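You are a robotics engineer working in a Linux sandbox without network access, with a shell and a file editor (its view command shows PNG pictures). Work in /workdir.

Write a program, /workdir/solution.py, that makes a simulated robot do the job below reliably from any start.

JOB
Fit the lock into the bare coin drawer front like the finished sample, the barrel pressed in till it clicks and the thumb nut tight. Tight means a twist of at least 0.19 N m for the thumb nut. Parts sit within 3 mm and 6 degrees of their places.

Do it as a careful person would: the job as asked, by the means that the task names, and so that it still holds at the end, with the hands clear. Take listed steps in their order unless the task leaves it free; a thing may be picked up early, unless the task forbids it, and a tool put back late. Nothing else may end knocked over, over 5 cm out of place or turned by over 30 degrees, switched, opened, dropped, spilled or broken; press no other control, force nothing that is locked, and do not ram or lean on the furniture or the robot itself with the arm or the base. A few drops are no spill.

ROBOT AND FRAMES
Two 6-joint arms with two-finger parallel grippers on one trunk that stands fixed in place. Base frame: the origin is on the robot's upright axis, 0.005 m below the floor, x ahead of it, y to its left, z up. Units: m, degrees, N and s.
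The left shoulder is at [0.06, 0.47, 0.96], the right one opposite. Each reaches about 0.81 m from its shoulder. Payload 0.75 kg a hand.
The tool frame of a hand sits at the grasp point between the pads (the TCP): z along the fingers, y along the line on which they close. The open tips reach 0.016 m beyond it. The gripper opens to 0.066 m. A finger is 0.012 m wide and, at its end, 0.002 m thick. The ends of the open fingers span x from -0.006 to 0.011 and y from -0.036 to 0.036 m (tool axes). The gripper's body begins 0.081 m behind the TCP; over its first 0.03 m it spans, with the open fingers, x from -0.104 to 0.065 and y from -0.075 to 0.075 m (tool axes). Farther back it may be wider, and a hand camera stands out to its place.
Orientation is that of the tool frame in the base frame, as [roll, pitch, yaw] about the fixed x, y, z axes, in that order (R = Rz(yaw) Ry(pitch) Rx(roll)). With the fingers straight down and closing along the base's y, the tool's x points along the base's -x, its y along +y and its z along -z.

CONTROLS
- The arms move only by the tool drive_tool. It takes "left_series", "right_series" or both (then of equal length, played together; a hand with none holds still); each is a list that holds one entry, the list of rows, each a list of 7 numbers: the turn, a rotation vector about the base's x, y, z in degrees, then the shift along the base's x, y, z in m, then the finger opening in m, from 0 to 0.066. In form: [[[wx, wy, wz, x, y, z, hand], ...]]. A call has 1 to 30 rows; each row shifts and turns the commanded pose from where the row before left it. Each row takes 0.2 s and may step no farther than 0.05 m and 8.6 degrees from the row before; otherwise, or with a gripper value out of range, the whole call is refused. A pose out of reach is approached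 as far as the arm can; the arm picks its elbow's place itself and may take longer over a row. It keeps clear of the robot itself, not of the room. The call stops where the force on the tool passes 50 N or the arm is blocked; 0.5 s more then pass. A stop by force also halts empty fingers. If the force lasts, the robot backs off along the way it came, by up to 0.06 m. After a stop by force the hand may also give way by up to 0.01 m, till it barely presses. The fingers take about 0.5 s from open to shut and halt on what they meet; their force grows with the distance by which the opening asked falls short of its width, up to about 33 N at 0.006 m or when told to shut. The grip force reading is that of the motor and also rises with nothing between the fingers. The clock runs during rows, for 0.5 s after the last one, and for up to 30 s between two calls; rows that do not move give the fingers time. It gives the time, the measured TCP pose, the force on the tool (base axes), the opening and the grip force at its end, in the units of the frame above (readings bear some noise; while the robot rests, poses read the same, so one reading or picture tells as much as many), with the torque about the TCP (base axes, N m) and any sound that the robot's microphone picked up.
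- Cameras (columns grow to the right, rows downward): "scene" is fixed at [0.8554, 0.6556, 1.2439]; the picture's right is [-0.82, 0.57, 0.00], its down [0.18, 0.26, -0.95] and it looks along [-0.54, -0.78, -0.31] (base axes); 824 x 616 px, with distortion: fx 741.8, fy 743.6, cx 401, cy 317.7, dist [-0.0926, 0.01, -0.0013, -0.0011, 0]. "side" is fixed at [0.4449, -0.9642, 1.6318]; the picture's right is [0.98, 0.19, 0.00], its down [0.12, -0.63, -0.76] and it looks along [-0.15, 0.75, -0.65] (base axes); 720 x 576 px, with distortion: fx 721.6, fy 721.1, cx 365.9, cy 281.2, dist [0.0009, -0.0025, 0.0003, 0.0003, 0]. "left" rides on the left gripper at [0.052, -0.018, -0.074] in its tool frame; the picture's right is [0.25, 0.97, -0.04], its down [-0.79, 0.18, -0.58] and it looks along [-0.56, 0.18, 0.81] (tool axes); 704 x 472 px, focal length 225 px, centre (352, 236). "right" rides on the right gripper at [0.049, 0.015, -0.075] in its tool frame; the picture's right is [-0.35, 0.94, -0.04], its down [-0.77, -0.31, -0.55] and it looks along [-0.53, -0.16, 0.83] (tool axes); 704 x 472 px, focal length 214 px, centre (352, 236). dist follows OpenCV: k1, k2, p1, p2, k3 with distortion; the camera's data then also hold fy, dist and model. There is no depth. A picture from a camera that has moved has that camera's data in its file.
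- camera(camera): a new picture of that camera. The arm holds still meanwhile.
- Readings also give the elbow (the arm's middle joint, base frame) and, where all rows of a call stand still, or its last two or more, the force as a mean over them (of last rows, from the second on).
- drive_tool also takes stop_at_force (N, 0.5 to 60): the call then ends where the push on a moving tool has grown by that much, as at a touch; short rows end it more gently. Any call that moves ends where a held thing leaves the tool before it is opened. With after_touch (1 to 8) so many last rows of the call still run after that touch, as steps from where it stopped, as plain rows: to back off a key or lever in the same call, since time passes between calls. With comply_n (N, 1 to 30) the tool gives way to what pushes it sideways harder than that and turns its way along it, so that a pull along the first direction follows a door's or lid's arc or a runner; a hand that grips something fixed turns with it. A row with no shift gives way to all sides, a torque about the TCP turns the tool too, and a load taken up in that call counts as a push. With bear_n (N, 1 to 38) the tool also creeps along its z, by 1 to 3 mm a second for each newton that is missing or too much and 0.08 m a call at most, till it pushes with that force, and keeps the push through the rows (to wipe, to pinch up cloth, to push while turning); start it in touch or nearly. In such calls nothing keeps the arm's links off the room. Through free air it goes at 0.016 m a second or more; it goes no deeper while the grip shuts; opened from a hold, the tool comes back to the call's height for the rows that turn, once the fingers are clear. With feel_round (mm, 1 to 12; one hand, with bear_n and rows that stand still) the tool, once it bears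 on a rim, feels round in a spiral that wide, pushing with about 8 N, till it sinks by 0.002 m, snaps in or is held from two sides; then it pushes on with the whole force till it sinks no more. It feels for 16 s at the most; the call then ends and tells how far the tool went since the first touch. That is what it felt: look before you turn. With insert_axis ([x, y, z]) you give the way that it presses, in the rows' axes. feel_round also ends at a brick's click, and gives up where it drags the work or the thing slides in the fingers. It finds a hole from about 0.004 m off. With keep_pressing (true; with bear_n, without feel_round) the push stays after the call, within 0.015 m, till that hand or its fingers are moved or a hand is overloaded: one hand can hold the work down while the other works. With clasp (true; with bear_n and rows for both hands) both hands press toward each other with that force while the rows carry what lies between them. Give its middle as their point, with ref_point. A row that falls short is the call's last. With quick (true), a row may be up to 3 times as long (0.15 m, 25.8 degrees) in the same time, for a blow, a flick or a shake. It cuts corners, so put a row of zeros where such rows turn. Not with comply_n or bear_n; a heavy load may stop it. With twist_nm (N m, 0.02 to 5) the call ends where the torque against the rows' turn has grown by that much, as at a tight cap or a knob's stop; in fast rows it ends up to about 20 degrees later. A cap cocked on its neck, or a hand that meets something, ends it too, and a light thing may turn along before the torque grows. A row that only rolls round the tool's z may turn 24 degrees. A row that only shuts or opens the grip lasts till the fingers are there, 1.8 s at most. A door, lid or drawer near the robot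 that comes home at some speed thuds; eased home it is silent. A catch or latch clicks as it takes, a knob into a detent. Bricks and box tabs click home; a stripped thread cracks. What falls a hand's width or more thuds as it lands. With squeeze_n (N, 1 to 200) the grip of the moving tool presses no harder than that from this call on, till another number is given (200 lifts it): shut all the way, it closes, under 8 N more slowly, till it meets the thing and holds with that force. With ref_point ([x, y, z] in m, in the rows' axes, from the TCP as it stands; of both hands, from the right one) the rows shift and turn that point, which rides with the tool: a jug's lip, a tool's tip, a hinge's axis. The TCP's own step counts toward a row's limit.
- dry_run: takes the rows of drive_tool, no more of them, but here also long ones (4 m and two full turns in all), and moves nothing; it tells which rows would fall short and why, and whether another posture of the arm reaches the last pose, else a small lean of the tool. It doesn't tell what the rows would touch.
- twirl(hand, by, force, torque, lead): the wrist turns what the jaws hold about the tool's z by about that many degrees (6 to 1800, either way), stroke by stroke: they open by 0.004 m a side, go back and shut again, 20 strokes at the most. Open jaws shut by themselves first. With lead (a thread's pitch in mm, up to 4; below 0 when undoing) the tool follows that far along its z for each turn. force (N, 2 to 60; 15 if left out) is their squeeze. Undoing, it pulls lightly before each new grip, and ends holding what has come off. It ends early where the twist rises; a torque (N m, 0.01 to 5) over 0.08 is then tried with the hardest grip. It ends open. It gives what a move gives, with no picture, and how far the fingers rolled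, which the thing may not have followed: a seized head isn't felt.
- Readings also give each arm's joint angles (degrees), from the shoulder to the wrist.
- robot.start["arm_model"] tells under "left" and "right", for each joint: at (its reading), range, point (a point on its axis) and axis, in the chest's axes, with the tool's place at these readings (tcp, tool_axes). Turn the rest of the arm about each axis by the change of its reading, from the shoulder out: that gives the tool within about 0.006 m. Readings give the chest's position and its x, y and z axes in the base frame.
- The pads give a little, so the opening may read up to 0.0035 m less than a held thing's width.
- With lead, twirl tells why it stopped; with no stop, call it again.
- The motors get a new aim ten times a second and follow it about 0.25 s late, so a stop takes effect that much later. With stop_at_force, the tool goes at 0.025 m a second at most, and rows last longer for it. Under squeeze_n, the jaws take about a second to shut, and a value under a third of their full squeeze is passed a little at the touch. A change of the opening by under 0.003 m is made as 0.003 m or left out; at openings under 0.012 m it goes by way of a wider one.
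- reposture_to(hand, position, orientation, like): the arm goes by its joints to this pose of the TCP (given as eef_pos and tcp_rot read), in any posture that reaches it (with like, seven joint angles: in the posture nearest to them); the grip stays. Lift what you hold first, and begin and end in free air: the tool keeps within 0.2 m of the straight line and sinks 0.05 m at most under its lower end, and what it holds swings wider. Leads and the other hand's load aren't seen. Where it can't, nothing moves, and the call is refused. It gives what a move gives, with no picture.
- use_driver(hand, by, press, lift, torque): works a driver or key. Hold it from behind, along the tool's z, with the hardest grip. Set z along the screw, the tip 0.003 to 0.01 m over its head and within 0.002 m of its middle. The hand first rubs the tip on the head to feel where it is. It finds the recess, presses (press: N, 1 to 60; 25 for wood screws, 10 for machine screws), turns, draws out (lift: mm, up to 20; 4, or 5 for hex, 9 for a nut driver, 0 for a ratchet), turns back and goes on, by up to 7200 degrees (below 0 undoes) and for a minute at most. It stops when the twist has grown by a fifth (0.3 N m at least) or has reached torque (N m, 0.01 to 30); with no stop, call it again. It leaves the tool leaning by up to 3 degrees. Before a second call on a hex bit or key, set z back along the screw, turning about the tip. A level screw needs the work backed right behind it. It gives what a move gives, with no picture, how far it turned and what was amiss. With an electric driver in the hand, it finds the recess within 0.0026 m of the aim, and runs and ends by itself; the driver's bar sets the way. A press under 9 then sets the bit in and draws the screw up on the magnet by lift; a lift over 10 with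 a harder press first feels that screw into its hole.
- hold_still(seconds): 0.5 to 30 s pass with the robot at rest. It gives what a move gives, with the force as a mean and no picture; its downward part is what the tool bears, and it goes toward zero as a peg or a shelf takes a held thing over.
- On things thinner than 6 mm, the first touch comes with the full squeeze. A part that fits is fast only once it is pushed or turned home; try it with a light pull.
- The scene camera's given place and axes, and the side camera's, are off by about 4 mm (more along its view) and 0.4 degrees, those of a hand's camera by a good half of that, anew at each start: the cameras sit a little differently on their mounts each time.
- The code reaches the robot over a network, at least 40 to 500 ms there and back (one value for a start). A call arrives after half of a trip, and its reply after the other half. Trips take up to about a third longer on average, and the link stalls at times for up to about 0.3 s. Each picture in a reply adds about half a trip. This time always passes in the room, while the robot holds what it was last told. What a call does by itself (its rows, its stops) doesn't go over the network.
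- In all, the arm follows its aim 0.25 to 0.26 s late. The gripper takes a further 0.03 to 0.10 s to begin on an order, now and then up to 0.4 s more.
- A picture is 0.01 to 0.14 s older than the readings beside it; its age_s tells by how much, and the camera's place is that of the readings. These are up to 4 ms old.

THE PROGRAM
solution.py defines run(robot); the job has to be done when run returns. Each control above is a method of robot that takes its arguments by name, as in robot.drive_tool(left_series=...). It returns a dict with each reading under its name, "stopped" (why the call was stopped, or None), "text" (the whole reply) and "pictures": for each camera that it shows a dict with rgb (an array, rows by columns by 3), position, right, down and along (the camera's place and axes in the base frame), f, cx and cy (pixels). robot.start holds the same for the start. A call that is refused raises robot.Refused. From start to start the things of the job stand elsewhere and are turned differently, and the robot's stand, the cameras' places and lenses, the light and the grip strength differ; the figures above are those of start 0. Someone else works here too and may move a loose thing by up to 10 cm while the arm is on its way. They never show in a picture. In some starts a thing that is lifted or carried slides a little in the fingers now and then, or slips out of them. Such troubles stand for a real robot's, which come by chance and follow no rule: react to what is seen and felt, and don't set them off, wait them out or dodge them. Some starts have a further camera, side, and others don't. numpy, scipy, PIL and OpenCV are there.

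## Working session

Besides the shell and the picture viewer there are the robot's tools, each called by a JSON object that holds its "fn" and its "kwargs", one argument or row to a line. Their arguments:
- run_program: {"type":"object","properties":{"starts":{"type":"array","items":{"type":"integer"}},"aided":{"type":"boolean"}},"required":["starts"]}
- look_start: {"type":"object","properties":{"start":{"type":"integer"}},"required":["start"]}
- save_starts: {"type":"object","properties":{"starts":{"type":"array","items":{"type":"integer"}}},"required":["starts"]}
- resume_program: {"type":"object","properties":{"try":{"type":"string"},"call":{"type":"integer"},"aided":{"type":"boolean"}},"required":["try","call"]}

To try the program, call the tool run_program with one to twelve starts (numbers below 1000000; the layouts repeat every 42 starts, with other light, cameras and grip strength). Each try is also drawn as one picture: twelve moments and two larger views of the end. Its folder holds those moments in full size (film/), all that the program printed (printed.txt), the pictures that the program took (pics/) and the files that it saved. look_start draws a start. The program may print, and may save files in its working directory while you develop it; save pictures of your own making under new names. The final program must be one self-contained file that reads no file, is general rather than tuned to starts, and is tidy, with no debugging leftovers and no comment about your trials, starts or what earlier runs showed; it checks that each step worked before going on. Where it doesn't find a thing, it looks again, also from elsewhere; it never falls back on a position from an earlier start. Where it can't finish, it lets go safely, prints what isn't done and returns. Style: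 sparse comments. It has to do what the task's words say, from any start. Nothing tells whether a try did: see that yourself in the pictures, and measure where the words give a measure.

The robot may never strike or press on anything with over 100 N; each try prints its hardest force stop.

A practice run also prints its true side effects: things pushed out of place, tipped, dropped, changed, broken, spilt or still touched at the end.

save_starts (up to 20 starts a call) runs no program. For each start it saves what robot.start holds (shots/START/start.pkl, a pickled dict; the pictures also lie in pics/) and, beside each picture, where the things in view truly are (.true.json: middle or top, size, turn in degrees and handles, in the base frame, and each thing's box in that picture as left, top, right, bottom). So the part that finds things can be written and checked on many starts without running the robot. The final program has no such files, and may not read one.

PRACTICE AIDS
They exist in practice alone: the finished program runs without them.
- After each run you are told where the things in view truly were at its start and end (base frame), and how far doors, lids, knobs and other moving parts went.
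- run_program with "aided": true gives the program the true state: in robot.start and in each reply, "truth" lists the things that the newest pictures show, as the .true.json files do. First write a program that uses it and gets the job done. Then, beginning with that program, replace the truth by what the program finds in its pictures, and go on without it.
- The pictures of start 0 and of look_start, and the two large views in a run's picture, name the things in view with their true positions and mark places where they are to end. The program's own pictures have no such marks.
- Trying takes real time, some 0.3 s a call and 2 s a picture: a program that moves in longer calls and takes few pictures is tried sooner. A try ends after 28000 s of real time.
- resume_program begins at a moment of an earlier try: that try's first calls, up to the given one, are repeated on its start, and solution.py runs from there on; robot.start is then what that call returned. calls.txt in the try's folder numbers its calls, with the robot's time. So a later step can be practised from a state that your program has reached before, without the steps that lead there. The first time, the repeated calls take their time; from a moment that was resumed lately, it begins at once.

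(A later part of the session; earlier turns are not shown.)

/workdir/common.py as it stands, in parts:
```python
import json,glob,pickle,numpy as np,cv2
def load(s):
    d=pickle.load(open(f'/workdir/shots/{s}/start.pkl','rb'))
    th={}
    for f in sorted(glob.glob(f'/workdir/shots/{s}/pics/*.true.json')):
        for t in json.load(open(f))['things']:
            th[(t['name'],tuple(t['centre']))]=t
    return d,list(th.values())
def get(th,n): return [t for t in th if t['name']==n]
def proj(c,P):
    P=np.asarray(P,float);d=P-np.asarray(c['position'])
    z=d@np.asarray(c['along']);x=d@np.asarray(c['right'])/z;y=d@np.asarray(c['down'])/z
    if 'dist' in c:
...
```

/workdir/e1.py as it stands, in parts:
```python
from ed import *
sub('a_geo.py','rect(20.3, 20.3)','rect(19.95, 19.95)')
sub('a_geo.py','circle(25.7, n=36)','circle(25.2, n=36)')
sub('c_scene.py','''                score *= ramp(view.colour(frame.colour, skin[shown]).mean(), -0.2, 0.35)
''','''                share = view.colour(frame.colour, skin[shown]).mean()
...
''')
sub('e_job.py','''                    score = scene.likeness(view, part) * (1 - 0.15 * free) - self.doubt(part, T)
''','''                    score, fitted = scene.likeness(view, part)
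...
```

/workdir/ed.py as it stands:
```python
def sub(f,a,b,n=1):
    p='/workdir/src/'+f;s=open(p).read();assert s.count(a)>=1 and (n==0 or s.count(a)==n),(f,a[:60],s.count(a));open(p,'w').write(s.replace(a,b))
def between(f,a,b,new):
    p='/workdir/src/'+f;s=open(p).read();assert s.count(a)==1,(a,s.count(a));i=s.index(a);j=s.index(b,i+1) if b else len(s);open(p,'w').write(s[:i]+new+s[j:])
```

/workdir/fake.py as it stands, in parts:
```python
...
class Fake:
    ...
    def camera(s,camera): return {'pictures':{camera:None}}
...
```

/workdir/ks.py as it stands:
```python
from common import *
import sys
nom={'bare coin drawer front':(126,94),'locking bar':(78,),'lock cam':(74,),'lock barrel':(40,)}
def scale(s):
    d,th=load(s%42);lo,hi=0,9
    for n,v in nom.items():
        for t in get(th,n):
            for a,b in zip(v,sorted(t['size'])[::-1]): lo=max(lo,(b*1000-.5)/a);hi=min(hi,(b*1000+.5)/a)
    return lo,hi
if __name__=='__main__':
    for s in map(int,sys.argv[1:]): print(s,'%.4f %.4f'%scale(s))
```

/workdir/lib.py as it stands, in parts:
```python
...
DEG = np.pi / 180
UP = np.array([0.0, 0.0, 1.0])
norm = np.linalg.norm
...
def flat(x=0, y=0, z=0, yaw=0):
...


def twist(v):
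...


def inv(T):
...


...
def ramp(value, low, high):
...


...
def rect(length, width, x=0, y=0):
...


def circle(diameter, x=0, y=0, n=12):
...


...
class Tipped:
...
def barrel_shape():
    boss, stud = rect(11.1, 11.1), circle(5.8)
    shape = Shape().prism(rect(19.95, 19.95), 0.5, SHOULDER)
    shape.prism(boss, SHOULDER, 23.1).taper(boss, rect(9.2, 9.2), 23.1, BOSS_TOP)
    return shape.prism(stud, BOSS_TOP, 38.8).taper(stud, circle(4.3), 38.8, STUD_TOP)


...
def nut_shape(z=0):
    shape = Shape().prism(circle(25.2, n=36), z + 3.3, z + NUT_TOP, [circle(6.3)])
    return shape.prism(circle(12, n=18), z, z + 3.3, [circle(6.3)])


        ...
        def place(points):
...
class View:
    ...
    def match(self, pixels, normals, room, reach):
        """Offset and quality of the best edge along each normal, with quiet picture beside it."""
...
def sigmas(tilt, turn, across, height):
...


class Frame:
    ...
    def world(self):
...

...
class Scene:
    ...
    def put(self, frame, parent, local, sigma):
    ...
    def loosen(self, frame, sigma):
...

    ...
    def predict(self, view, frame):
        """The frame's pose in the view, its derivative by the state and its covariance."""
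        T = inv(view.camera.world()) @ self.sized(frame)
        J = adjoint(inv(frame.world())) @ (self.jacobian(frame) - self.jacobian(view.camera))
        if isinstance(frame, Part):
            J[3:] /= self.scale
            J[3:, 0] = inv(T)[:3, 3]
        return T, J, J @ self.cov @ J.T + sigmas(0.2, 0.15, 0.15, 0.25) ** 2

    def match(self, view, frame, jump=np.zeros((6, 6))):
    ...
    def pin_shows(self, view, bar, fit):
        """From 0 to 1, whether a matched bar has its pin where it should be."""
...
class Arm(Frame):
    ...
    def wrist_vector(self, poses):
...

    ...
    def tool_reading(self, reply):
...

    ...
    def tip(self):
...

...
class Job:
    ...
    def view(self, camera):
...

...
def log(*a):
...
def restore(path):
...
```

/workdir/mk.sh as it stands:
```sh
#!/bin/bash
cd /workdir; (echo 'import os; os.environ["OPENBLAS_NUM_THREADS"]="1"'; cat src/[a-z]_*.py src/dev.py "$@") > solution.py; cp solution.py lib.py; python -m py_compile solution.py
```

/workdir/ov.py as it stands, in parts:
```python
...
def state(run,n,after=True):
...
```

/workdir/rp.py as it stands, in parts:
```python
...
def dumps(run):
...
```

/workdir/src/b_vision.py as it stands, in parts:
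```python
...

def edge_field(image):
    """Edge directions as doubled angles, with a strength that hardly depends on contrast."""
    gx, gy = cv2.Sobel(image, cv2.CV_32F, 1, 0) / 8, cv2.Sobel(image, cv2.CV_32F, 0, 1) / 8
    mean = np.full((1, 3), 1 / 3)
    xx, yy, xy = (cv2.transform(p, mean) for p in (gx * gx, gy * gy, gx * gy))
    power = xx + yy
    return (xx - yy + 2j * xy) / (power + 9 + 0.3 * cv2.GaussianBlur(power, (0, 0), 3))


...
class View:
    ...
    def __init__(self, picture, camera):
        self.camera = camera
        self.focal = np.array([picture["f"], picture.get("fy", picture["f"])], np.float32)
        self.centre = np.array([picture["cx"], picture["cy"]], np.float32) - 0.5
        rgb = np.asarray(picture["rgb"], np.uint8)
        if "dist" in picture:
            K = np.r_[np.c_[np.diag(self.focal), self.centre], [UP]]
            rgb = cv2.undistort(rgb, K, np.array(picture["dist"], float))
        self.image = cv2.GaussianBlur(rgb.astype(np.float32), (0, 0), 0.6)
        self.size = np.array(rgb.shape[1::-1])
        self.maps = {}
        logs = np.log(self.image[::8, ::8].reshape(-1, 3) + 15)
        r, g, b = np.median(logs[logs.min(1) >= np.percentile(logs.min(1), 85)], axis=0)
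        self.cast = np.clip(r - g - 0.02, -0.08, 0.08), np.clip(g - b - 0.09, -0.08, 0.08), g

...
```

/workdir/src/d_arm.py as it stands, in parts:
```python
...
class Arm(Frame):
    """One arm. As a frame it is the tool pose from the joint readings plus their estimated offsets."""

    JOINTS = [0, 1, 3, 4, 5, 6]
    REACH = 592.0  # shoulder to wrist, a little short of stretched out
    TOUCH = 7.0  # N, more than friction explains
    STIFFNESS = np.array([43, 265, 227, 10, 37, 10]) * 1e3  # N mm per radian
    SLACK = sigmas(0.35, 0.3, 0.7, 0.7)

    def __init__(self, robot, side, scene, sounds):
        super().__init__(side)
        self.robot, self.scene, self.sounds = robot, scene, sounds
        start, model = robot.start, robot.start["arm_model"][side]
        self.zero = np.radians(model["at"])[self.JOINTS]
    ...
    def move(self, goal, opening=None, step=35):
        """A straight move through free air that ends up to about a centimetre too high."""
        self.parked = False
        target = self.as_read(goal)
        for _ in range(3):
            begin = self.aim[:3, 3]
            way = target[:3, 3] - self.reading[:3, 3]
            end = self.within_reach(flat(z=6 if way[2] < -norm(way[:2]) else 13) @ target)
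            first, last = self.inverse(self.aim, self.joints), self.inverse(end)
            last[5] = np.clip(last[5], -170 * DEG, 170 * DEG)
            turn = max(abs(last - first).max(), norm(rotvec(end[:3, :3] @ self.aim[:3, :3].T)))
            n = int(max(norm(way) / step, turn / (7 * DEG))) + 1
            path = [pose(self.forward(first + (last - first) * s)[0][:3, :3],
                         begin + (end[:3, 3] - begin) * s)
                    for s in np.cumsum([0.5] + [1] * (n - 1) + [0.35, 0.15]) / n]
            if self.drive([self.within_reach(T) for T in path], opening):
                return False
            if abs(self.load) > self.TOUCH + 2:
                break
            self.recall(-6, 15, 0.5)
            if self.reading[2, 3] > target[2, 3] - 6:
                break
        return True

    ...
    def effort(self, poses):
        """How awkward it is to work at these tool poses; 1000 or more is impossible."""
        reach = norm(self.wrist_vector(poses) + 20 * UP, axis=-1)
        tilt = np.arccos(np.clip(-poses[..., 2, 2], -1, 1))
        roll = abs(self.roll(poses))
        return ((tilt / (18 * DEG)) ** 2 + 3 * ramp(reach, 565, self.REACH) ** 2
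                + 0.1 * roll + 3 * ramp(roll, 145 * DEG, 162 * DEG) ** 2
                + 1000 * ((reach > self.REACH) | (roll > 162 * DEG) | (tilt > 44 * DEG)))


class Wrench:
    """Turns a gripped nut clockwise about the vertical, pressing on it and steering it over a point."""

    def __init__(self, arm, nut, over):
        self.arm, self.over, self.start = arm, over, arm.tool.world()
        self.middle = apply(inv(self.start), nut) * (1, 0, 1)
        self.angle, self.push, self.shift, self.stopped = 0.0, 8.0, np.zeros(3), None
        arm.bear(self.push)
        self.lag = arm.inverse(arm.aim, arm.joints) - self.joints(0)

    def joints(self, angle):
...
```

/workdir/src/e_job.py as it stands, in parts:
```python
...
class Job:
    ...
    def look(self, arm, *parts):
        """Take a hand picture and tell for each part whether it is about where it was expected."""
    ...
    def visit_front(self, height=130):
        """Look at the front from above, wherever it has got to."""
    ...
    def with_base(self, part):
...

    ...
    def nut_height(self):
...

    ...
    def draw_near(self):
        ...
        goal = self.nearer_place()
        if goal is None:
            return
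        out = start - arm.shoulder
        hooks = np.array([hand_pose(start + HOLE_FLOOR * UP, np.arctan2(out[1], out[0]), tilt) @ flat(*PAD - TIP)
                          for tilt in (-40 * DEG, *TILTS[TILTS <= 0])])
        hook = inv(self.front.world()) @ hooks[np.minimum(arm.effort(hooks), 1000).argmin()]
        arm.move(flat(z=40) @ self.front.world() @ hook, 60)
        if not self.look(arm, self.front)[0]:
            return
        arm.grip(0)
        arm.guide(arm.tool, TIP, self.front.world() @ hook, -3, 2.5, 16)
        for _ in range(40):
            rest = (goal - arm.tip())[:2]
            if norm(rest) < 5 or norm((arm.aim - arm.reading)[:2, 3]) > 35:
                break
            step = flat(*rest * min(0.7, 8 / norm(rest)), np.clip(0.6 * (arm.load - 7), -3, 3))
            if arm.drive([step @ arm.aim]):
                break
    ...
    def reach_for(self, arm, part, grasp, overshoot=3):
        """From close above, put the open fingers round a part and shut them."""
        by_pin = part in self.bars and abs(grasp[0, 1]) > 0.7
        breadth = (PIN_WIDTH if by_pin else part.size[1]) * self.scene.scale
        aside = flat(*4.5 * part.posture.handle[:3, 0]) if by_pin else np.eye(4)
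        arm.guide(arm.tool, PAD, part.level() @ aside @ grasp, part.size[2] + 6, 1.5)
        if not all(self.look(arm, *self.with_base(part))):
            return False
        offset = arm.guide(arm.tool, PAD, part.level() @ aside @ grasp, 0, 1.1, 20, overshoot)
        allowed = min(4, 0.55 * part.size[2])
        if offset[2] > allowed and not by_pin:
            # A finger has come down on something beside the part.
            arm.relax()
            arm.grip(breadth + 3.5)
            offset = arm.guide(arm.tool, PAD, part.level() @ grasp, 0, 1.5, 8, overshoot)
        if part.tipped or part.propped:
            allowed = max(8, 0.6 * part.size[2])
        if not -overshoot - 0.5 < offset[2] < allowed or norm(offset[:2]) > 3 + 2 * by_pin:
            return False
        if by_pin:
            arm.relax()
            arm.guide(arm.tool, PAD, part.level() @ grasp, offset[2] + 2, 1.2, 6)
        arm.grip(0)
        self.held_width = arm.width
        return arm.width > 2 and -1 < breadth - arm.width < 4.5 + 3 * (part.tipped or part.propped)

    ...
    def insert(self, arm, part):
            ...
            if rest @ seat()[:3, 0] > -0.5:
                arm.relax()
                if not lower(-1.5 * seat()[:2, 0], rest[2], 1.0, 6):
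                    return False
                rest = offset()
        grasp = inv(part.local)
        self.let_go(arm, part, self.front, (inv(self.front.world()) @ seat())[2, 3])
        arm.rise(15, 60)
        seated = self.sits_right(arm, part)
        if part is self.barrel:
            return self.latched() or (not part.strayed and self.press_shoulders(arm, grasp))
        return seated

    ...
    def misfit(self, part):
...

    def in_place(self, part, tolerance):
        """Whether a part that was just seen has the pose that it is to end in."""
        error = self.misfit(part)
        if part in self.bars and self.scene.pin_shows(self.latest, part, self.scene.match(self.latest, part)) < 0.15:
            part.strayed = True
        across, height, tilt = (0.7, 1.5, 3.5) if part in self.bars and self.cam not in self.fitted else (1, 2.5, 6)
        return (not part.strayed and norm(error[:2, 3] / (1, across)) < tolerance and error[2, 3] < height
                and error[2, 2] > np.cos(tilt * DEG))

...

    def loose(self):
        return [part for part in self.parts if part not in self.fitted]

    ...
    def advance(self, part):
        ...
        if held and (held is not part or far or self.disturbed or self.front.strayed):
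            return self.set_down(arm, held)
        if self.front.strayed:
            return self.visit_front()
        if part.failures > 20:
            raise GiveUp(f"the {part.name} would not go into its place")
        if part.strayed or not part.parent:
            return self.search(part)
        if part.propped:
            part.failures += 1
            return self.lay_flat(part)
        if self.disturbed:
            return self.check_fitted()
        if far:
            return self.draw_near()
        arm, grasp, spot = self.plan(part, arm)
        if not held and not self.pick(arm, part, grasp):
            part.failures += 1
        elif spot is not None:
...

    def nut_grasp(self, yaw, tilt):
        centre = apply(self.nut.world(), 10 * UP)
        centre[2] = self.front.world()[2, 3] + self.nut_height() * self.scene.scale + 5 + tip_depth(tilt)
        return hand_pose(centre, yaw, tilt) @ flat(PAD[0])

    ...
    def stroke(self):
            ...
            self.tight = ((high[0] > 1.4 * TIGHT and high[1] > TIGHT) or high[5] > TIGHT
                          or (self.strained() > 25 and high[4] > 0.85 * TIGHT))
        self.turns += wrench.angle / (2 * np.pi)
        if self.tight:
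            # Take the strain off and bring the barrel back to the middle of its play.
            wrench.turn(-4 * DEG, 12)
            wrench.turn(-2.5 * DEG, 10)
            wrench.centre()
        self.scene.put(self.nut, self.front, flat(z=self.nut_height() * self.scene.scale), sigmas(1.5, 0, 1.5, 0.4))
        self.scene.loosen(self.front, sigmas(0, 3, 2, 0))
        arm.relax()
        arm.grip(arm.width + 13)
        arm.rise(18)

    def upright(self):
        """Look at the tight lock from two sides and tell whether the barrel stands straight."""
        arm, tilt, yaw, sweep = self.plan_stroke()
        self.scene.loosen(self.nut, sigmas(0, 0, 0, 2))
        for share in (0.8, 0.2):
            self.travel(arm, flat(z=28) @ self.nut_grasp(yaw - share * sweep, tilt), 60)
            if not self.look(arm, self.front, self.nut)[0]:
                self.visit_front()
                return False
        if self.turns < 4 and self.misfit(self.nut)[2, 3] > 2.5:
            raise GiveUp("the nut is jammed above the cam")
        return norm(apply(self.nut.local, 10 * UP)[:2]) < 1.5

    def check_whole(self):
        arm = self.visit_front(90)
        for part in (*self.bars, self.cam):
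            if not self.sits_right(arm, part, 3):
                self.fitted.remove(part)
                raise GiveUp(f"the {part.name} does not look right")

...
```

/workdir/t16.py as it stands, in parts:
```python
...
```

```bash
cd /workdir && cat > e2.py <<'E'
from ed import *
sub('c_scene.py','''        if isinstance(frame, Part):
            J[3:] /= self.scale
            J[3:, 0] = inv(T)[:3, 3]
        return T, J, J @ self.cov @ J.T + sigmas(0.2, 0.15, 0.15, 0.25) ** 2
''','''        noise = sigmas(0.2, 0.15, 0.15, 0.25) ** 2
        if isinstance(frame, Part):
            J[3:] /= self.scale
            J[3:, 0] = eye = inv(T)[:3, 3]
            # Blur changes the apparent size a little, and so the apparent distance.
            noise[3:, 3:] += np.outer(eye, eye) * (0.5 * norm(eye) / view.focal[0] / frame.size.max()) ** 2
        return T, J, J @ self.cov @ J.T + noise
''')
sub('a_geo.py','circle(25.2, n=36)','circle(25.35, n=36)')
sub('a_geo.py','rect(19.95, 19.95)','rect(20, 20)')
E
python e2.py; ./mk.sh; cat > t21.py <<'E'
import sys,glob,re
from lib import *
import lib
from ov import state
def sharp(rgb):
    g=rgb.astype(np.float32).mean(2)
    a,b=[np.percentile(np.hypot(*np.gradient(cv2.GaussianBlur(g,(0,0),s))),q) for s,q in ((0.6,99.7),(2.5,99.5))]
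    return a/b
rng=np.random.default_rng(0)
for run in sys.argv[1:]:
    seen=[(int(m[1]),m[2]) for l in open(f'runs/{run}/log.txt') for m in [re.match(r'#(\d+) +see left (front|barrel|cam|nut|bar) ',l)] if m]
    R={}
    for n,name in seen[::3]:
        j,v,c=state(run,n);base=v.image.copy();s=sharp(c['rgb'])
        ps=[p for p in (j.front,*j.parts) if p.name==name and p.parent]
        if not ps: continue
        p=min(ps,key=lambda p:norm(p.world()[:3,3]-j.arms[0].tip()));L=p.local;a=rng.uniform(0,6.3);W=L@flat(9*np.cos(a),9*np.sin(a),0,rng.uniform(-.3,.3))
        for k in (0,0.7,1.4):
            v.maps={};v.image=np.clip(base+k*(base-cv2.GaussianBlur(base,(0,0),1.3)),0,255)
            p.local=L;f=j.scene.match(v,p,sigmas(0,1,1,1));p.local=W;w=j.scene.match(v,p,sigmas(0,2,1.5,0)).score;p.local=L
            if f.score>0.2:R.setdefault(k,{}).setdefault(name,[]).append((f.score,w,f.twist[5]/100))
    for k,d in R.items(): print(run,k,*['%s %.0f/%.0f w%.0f z%.1f|'%(n,min(np.array(x)[:,0])*100,*np.mean(x,0)*100) for n,x in d.items()])
E
python t21.py 029_start30 026_start33 029_start29 2>&1 | tail
```

```text
029_start30 0 front 29/43 w20 z0.0| barrel 34/43 w20 z1.2| bar 36/44 w20 z-0.1| cam 40/44 w19 z-0.7| nut 36/42 w34 z1.0|
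029_start30 0.7 front 31/46 w23 z0.0| barrel 39/48 w23 z1.1| bar 40/47 w26 z-0.1| cam 43/47 w19 z-0.7| nut 37/46 w38 z1.1|
029_start30 1.4 front 31/48 w24 z0.1| barrel 41/51 w22 z1.1| bar 40/50 w27 z-0.0| cam 45/50 w26 z-0.7| nut 42/48 w40 z0.9|
026_start33 0 front 35/47 w30 z0.0| barrel 45/53 w40 z0.3| bar 31/49 w28 z0.0| cam 52/56 w28 z-0.1| nut 36/46 w39 z-0.1|
026_start33 0.7 front 35/49 w33 z0.1| barrel 51/58 w45 z0.3| bar 33/52 w30 z0.0| cam 56/61 w30 z-0.1| nut 42/49 w41 z-0.1|
026_start33 1.4 front 35/50 w32 z0.1| barrel 54/61 w48 z0.4| bar 36/53 w29 z0.0| cam 56/62 w30 z-0.1| nut 45/51 w44 z-0.0|
029_start29 0 front 47/57 w31 z0.0| barrel 47/52 w30 z-0.3| bar 38/56 w31 z0.2| cam 62/67 w20 z-0.2| nut 45/50 w42 z0.8|
029_start29 0.7 front 47/57 w30 z-0.0| barrel 49/55 w33 z-0.4| bar 40/58 w32 z0.2| cam 63/69 w22 z-0.2| nut 46/52 w45 z0.7|
029_start29 1.4 front 47/57 w33 z-0.1| barrel 49/56 w22 z-0.3| bar 37/58 w29 z0.2| cam 63/68 w32 z-0.2| nut 47/53 w46 z0.6|
```

```bash
cd /workdir && python - <<'E'
from lib import *
from rp import dumps
D=dumps('029_start1');j=restore('runs/029_start1/ck/104.pkl');a=j.arms[0]
R=[]
for n,d in D.items():
    if d[1]=='left':
        T=a.tool_reading(d[4]);w=a.wrist_vector(T);q=d[4]['left_joint angles']
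        R.append((n,norm(w),np.arccos(w@T[:3,2]/norm(w))/DEG-np.arccos(min(norm(w)/615,1))/DEG,q[5],q[3]))
R=np.array(R);print(R[np.argsort(-R[:,3])][[0,3,5,6,7,8,9,10,11,12,14,20,50,200,500,-50,-1]]);print(a.points,a.wrist)
E
```

```text
[[107.0 574.3 123.4 125.8  48.2]
 [102.0 574.6 122.9 125.3  48.0]
 [101.0 574.7 122.2 124.5  48.1]
 [866.0 604.6 113.1 120.3  18.0]
 [ 98.0 567.9 116.4 118.5  51.9]
 [ 99.0 567.8 116.3 118.4  51.9]
 [100.0 567.8 116.3 118.4  51.9]
 [ 97.0 566.9 115.8 117.8  52.5]
 [865.0 601.9 107.6 113.3  23.5]
 [873.0 590.9 101.3 104.5  36.8]
 [863.0 584.4  95.8  98.7  41.7]
 [627.0 579.8  94.0  96.5  45.0]
 [188.0 568.0  92.3  94.4  51.7]
 [616.0 564.0  85.5  87.5  54.1]
 [246.0 514.8  73.9  75.1  74.8]
 [366.0 562.9  71.0  73.3  54.5]
 [ 93.0 424.7  26.6  35.3 102.1]]
[[  60.2  469.9  911.9]
 [  60.2  469.9  960.0]
 [ 134.2  378.5 1242.3]
 [ 259.8  223.6 1257.2]
 [ 322.6  146.1 1264.6]
 [ 321.6  147.3 1159.9]] [  -0.3   -0.2 -199.6]
```

```bash
cd /workdir && python - <<'E'
from lib import *
from rp import dumps
D=dumps('029_start1');j=restore('runs/029_start1/ck/104.pkl');a=j.arms[0]
for n in [840,845,850]+list(range(854,871)):
    if n in D:
        _,h,aim,kw,r,ex=D[n];T=a.tool_reading(r)
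        print(n,T[:3,3],T[:2,2]/DEG,'aim',aim[:3,3]-T[:3,3],aim[:2,2]/DEG,'%.0f %.0f'%(norm(a.wrist_vector(T)),norm(a.wrist_vector(aim))),r['left_joint angles'][1:6:2],r['left_contact_force'],'%.1f'%(r['left_width']*1000),str(ex)[60:150])
E
```

```text
840 [450.0 113.7 907.0] [-5.5  0.1] aim [ -0.3   8.7 -16.3] [-5.6  2.9] 562 559 [42.0, 55.2, 87.0] [-5.1, 2.3, 9.8] 23.8 
845 [450.3 113.1 906.3] [-6.8  2.3] aim [  1.6   6.6 -14.3] [-5.3  2.5] 570 561 [44.6, 50.6, 91.4] [-3.8, 1.2, 10.3] 23.7 
850 [450.0 113.3 900.2] [-6.5  4.6] aim [  1.2   8.6 -25.9] [-6.4  4.3] 573 562 [46.1, 49.2, 92.7] [-8.7, 7.0, 18.5] 24.4 
854 [450.8 112.9 899.8] [-6.3  5.5] aim [  0.5   7.3 -33.0] [-6.9  5.0] 575 564 [46.8, 47.9, 93.7] [-7.0, 5.4, 25.3] 24.3 
855 [451.5 111.8 899.6] [-6.4  5.4] aim [  0.9   5.1 -24.4] [-6.4  4.1] 576 565 [47.3, 47.0, 94.2] [-11.2, 9.3, 20.4] 24.1 
856 [451.8 111.3 899.9] [-6.7  5.3] aim [  1.3   2.9 -16.2] [-5.8  3.2] 577 566 [47.7, 46.3, 94.7] [-11.9, 10.9, 13.9] 23.8 
857 [452.0 111.1 899.8] [-6.7  5.2] aim [  1.0   1.8 -10.9] [-5.5  2.7] 577 566 [47.7, 46.3, 94.6] [2.1, -3.5, 15.2] 23.8 
858 [452.2 110.8 899.8] [-6.8  4.9] aim [ 0.5  1.5 -7.7] [-5.3  2.3] 577 566 [47.6, 46.5, 94.3] [3.5, -3.5, 13.1] 23.8 
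859 [452.2 110.9 899.8] [-6.8  4.9] aim [-0.2  1.5 -6.2] [-5.2  2.2] 577 565 [47.6, 46.5, 94.3] [6.6, -5.2, 11.9] 23.8 
860 [452.1 111.0 899.9] [-6.6  4.7] aim [-1.0  1.7 -6.1] [-5.2  2.2] 576 564 [47.2, 47.1, 93.8] [8.7, -7.0, 11.2] 23.8 
861 [451.9 111.2 899.8] [-6.4  4.5] aim [-1.7  2.1 -6.7] [-5.2  2.3] 575 563 [46.9, 47.7, 93.3] [9.6, -8.4, 12.0] 23.8 
862 [451.8 111.3 899.8] [-6.3  4.4] aim [-2.3  2.4 -7.0] [-5.2  2.3] 574 562 [46.6, 48.2, 92.9] [10.2, -8.7, 10.5] 23.8 
863 [452.3 110.6 900.6] [-8.1  6.5] aim [-0.5  0.7  0.2] [-6.3  4.4] 584 574 [50.1, 41.7, 98.7] [-10.4, 10.1, -0.1] 23.8 
864 [450.8 109.5 901.0] [-8.1  6.6] aim [ 1.0  1.8 -0.2] [-6.3  4.4] 584 574 [50.1, 41.7, 98.7] [1.8, -1.5, 2.5] 36.7 
865 [449.5 107.0 933.5] [-9.7  8.8] aim [ 1.4  2.6 -1.5] [-8.0  6.6] 602 592 [56.5, 23.5, 113.3] [-7.1, 6.8, -1.7] 36.7 
866 [440.4 113.6 960.0] [-10.7  10.4] aim [-0.1  1.9  0.1] [-9.7  8.8] 605 598 [56.8, 18.0, 120.3] [-5.7, 6.0, -1.0] 36.7 
867 [448.7 114.0 927.5] [-5.9  1.4] aim [ 1.1 -0.8 12.8] [-4.1  0.0] 570 568 [42.4, 50.6, 92.5] [14.5, -12.9, 1.5] 59.8 
868 [449.1 113.8 933.3] [-5.5  0.8] aim [ 0.7 -0.6 14.0] [-4.1  0.0] 570 570 [41.7, 50.7, 92.3] [11.8, -9.5, 0.1] 59.8 
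870 [448.6 114.0 944.5] [-5.6  1.0] aim [ 0.5 -0.2 14.1] [-5.5  0.9] 574 578 [41.7, 48.6, 94.6] [0.4, -1.1, -4.5] 59.8 
```

```bash
cd /workdir && cat > e3.py <<'E'
from ed import *
sub('b_vision.py','''def edge_field(image):''','''def even_sharpness(rgb):
    """Smooth the grain, and sharpen the pictures of a blurry camera."""
    fine, soft, coarse = (cv2.GaussianBlur(rgb.astype(np.float32), (0, 0), s) for s in (0.6, 1.45, 2.5))
    steep, gentle = (np.percentile(np.hypot(*np.gradient(image[..., 1])), share)
                     for image, share in ((fine, 99.7), (coarse, 99.5)))
    return np.clip(fine + float(1.4 * ramp(steep / (gentle + 1e-6), 2.8, 2.1)) * (fine - soft), 0, 255)


def edge_field(image):''')
sub('b_vision.py','cv2.GaussianBlur(rgb.astype(np.float32), (0, 0), 0.6)','even_sharpness(rgb)')
sub('d_arm.py','''            last[5] = np.clip(last[5], -170 * DEG, 170 * DEG)
''','''            last[4:] = np.clip(last[4:], -self.WRIST_RANGE, self.WRIST_RANGE)
''')
sub('d_arm.py','''    TOUCH = 7.0''','''    WRIST_RANGE = np.array([118, 170]) * DEG
    TOUCH = 7.0''')
between('d_arm.py','''        reach = norm(self.wrist_vector(poses) + 20 * UP, axis=-1)
''','''

class Wrench''','''        out = self.wrist_vector(poses) + 20 * UP
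        reach = norm(out, axis=-1)
        tilt = np.arccos(np.clip(-poses[..., 2, 2], -1, 1))
        bend = np.arccos((out * poses[..., :3, 2]).sum(-1) / reach) - np.arccos(ramp(reach, 0, 612))
        roll = abs(self.roll(poses))
        beyond = (reach > self.REACH) | (bend > self.WRIST_RANGE[0]) | (roll > 162 * DEG) | (tilt > 44 * DEG)
        return ((tilt / (18 * DEG)) ** 2 + 3 * ramp(reach, 565, self.REACH) ** 2
                + 0.1 * roll + 3 * ramp(roll, 145 * DEG, 162 * DEG) ** 2 + 1000 * beyond)
''')
sub('e_job.py','''        if not all(self.look(arm, *self.with_base(part))):
            return False
''','''        seen = self.look(arm, *self.with_base(part))
        if not (any(seen) if part in self.fitted else seen[-1]):
            return False
''')
between('e_job.py','    def in_place(','    def loose(','''    def in_place(self, part):
        """Whether a part that was just seen has the pose that it is to end in."""
        if part in self.bars and self.scene.pin_shows(self.latest, part, self.scene.match(self.latest, part)) < 0.15:
            part.strayed = True
        if part.strayed or part.tipped:
            return False
        if part is self.nut:
            along, across, height, tilt = 5, 5, 9, 20
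        elif part in self.bars and self.cam not in self.fitted:
            along, across, height, tilt = 2.1, 1.5, 1.5, 3.5
        else:
            along, across, height, tilt = 3, 3, 2.5, 6
        error = self.misfit(part)
        return norm(error[:2, 3] / (along, across)) < 1 and error[2, 3] < height and error[2, 2] > np.cos(tilt * DEG)

    def sits_right(self, arm, part):
        """Check a part on the front, if need be with a second look."""
        self.scene.loosen(self.front, sigmas(0, 1.5, 3, 0))
        for height in (None, 65):
            arm = self.visit_front(height) if height else arm
            part.strayed = not all(self.look(arm, self.front, part))
            if self.in_place(part):
                return True
        return False

    def check_fitted(self):
        """See whether the topmost fitted parts are still in place."""
        self.disturbed = False
        top = self.fitted[-1:] if self.cam in self.fitted else [bar for bar in self.bars if bar in self.fitted]
        arm = self.visit_front(80)
        for part in top if self.turns < 2 else ():
            if not self.sits_right(arm, part):
                self.fitted.remove(part)
                self.turns = 0.0

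''')
sub('e_job.py','''        if part.propped:
            part.failures += 1
''','''        if part is self.nut and not held and self.in_place(part):
            # Its thread may have caught, so lifting it would pull the barrel out.
            self.expect_nut()
            return self.fitted.append(part)
        if part.propped:
            part.failures += 1
''')
sub('e_job.py','''        self.scene.put(self.nut, self.front, flat(z=self.nut_height() * self.scene.scale), sigmas(1.5, 0, 1.5, 0.4))
''','''        self.expect_nut()
''')
sub('e_job.py','''    def nut_grasp(''','''    def expect_nut(self):
        self.nut.propped = False
        self.scene.put(self.nut, self.front, flat(z=self.nut_height() * self.scene.scale), sigmas(1.5, 0, 1.5, 0.4))

    def nut_grasp(''')
sub('e_job.py','''            if not self.look(arm, self.front)[0]:
                return False
''','''            if not any(self.look(arm, self.front, nut)):
                return False
''')
sub('e_job.py','if not self.look(arm, self.front, self.nut)[0]:','if not any(self.look(arm, self.front, self.nut)):')
sub('e_job.py','self.sits_right(arm, part, 3)','self.sits_right(arm, part)')
E
python e3.py; ./mk.sh; python fake.py 14 5 2>&1 | tail -4; python t16.py both 14 2>&1 | tail -12;  python t17.py 028/17 26:0 217:0 2>&1 | tail -3
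```

```text
The lock is fitted and its nut is tight.
14 438 3s Rp Ri Rp Ri Rp Ri Rp Ri Rp Ri ~x8
The lock is fitted and its nut is tight.
5 573 5s D[465. 116.]-17 Rp12 Rs12 Lp6 Li6 Rp12 Rs12 Lp12 Li12 Rp20 Rs20 Lp12 Li12 Rp12 Rs12 Lp12 Li12 Rp6 Rs6 Lp12 Li12 ~x8
14 [11 -7] [52 52 52]; 0.7028666700000001
26 barrel True 1 tilt0 [ 0.2 -0.5 -0.0] 0.61 0.5s
217 barrel True 1 tilt0 [-1.4  0.6 -0.1] 0.50 0.6s
```

```bash
cd /workdir && cat t16.py; (python t16.py both $(seq 0 45) 2>&1 | tail -5 | tr '\n' ' ' | sed -E 's/ +/ /g' > tmp/b.txt) & cd /workdir; python t16.py scene $(seq 0 45) 2>&1 | tail -5 | tr '\n' ' ' | sed -E 's/ +/ /g'; wait; echo; cat tmp/b.txt
```

```text
from lib import *
from common import load,get
class R:
    Refused=Exception
for s in map(int,sys.argv[2:]):
    d,th=load(s)
    if not th: continue
    if sys.argv[1]=='scene': d['pictures'].pop('side')
    r=R();r.start=d;job=Job(r);views=[View(d['pictures'][c.name],c) for c in job.cameras]
    f=get(th,'lock sample')[0];job.find_tray(views);sc=DEV['scores']=[];t=time.process_time()
    ok=job.find(views,job.sample,job.ahead(),480,SEEN)
    print(s,ok and (job.sample.world()[:2,3]-np.array(f['centre'][:2])*1000).round().astype(int),(np.sort(sc)[::-1][:3]*100).astype(int),end='; ')
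print(time.process_time()-t)
0 [12 -3] [47 43]; 1 [11 2] [48 11]; 2 [14 2] [48 46 12]; 4 [12 8] [47 46 39]; 5 [16 2] [50]; 6 [13 -9] [48 45 36]; 7 [13 1] [51 46 46]; 8 [17 3] [47]; 9 [10 7] [47]; 11 [23 0] [46 43 22]; 12 [ 8 -12] [50 41]; 13 [13 1] [55 27 23]; 14 [ 8 -13] [49 49 23]; 15 [10 -2] [43 41]; 16 [12 -6] [54]; 18 [ 2 -16] [48]; 19 [18 5] [49 48 24]; 20 [21 13] [48 42 19]; 21 [11 -5] [53 51 49]; 22 [ -1 -12] [50 48]; 23 [ 10 -16] [43 19 16]; 24 [15 9] [47 42 30]; 26 [19 -8] [53 46 32]; 27 [ -7 -18] [47 46 42]; 28 [ 14 -20] [52 47 45]; 29 [ 7 -19] [46 40 30]; 30 [ 7 -8] [46 46 28]; 31 [17 -3] [46 42 31]; 32 [14 -4] [50 45 42]; 33 [ 6 -9] [53]; 34 [13 4] [42 33 20]; 35 [14 -1] [47]; 36 [20 8] [52 46 37]; 37 [ 20 -13] [60 13]; 38 [10 3] [48 30 25]; 39 [-13 -16] [52 47]; 40 [13 -7] [48 38 28]; 41 [14 -6] [43 19 18]; 42 [18 -3] [51 16]; 43 [2 7] [45 29 28]; 44 [15 -5] [48 43 19]; 0.24964347699999934 
0 [12 -3] [58 58 56]; 1 [12 -6] [49 48 48]; 2 [14 7] [49 49 49]; 4 [13 1] [48 48 48]; 5 [17 0] [51 51 49]; 6 [15 -5] [50 49 49]; 7 [16 2] [51 47 46]; 8 [14 4] [54 53 48]; 9 [8 4] [52 52 50]; 11 [16 1] [52 52 52]; 12 [10 -6] [50 46 45]; 13 [14 4] [58 56 55]; 14 [11 -7] [52 52 52]; 15 [11 0] [46 45 45]; 16 [12 4] [54 54 53]; 18 [11 0] [54 54 48]; 19 [15 -4] [50 50 50]; 20 [15 3] [48 48 48]; 21 [11 -3] [52 51 49]; 22 [ 0 -8] [51 50 49]; 23 [10 -4] [49 49 48]; 24 [11 10] [48 48 47]; 26 [19 -5] [54 53 46]; 27 [13 -4] [56 48 47]; 28 [16 4] [54 52 46]; 29 [ 11 -12] [50 49 48]; 30 [ 9 -5] [56 56 53]; 31 [16 -1] [51 51 49]; 32 [13 -5] [54 54 53]; 33 [ 9 -2] [53 53 53]; 34 [13 1] [51 51 48]; 35 [14 2] [53 53 48]; 36 [14 -3] [53 52 51]; 37 [15 -9] [61 59 58]; 38 [13 5] [55 52 48]; 39 [10 -5] [52 50 50]; 40 [12 2] [52 51 50]; 41 [12 -2] [46 44 44]; 42 [16 2] [51 49 48]; 43 [ 8 -4] [45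 45 41]; 44 [15 -1] [51 50 50]; 0.6335337629999955 
```

```bash
cd /workdir && ./mk.sh && python fake.py 14 2>&1 | tail -2 && grep -c even_sharpness solution.py; ls runs | tail -2
```

```text
The lock is fitted and its nut is tight.
14 438 3s Rp Ri Rp Ri Rp Ri Rp Ri Rp Ri ~x8
2
029_start35
029_start6
```

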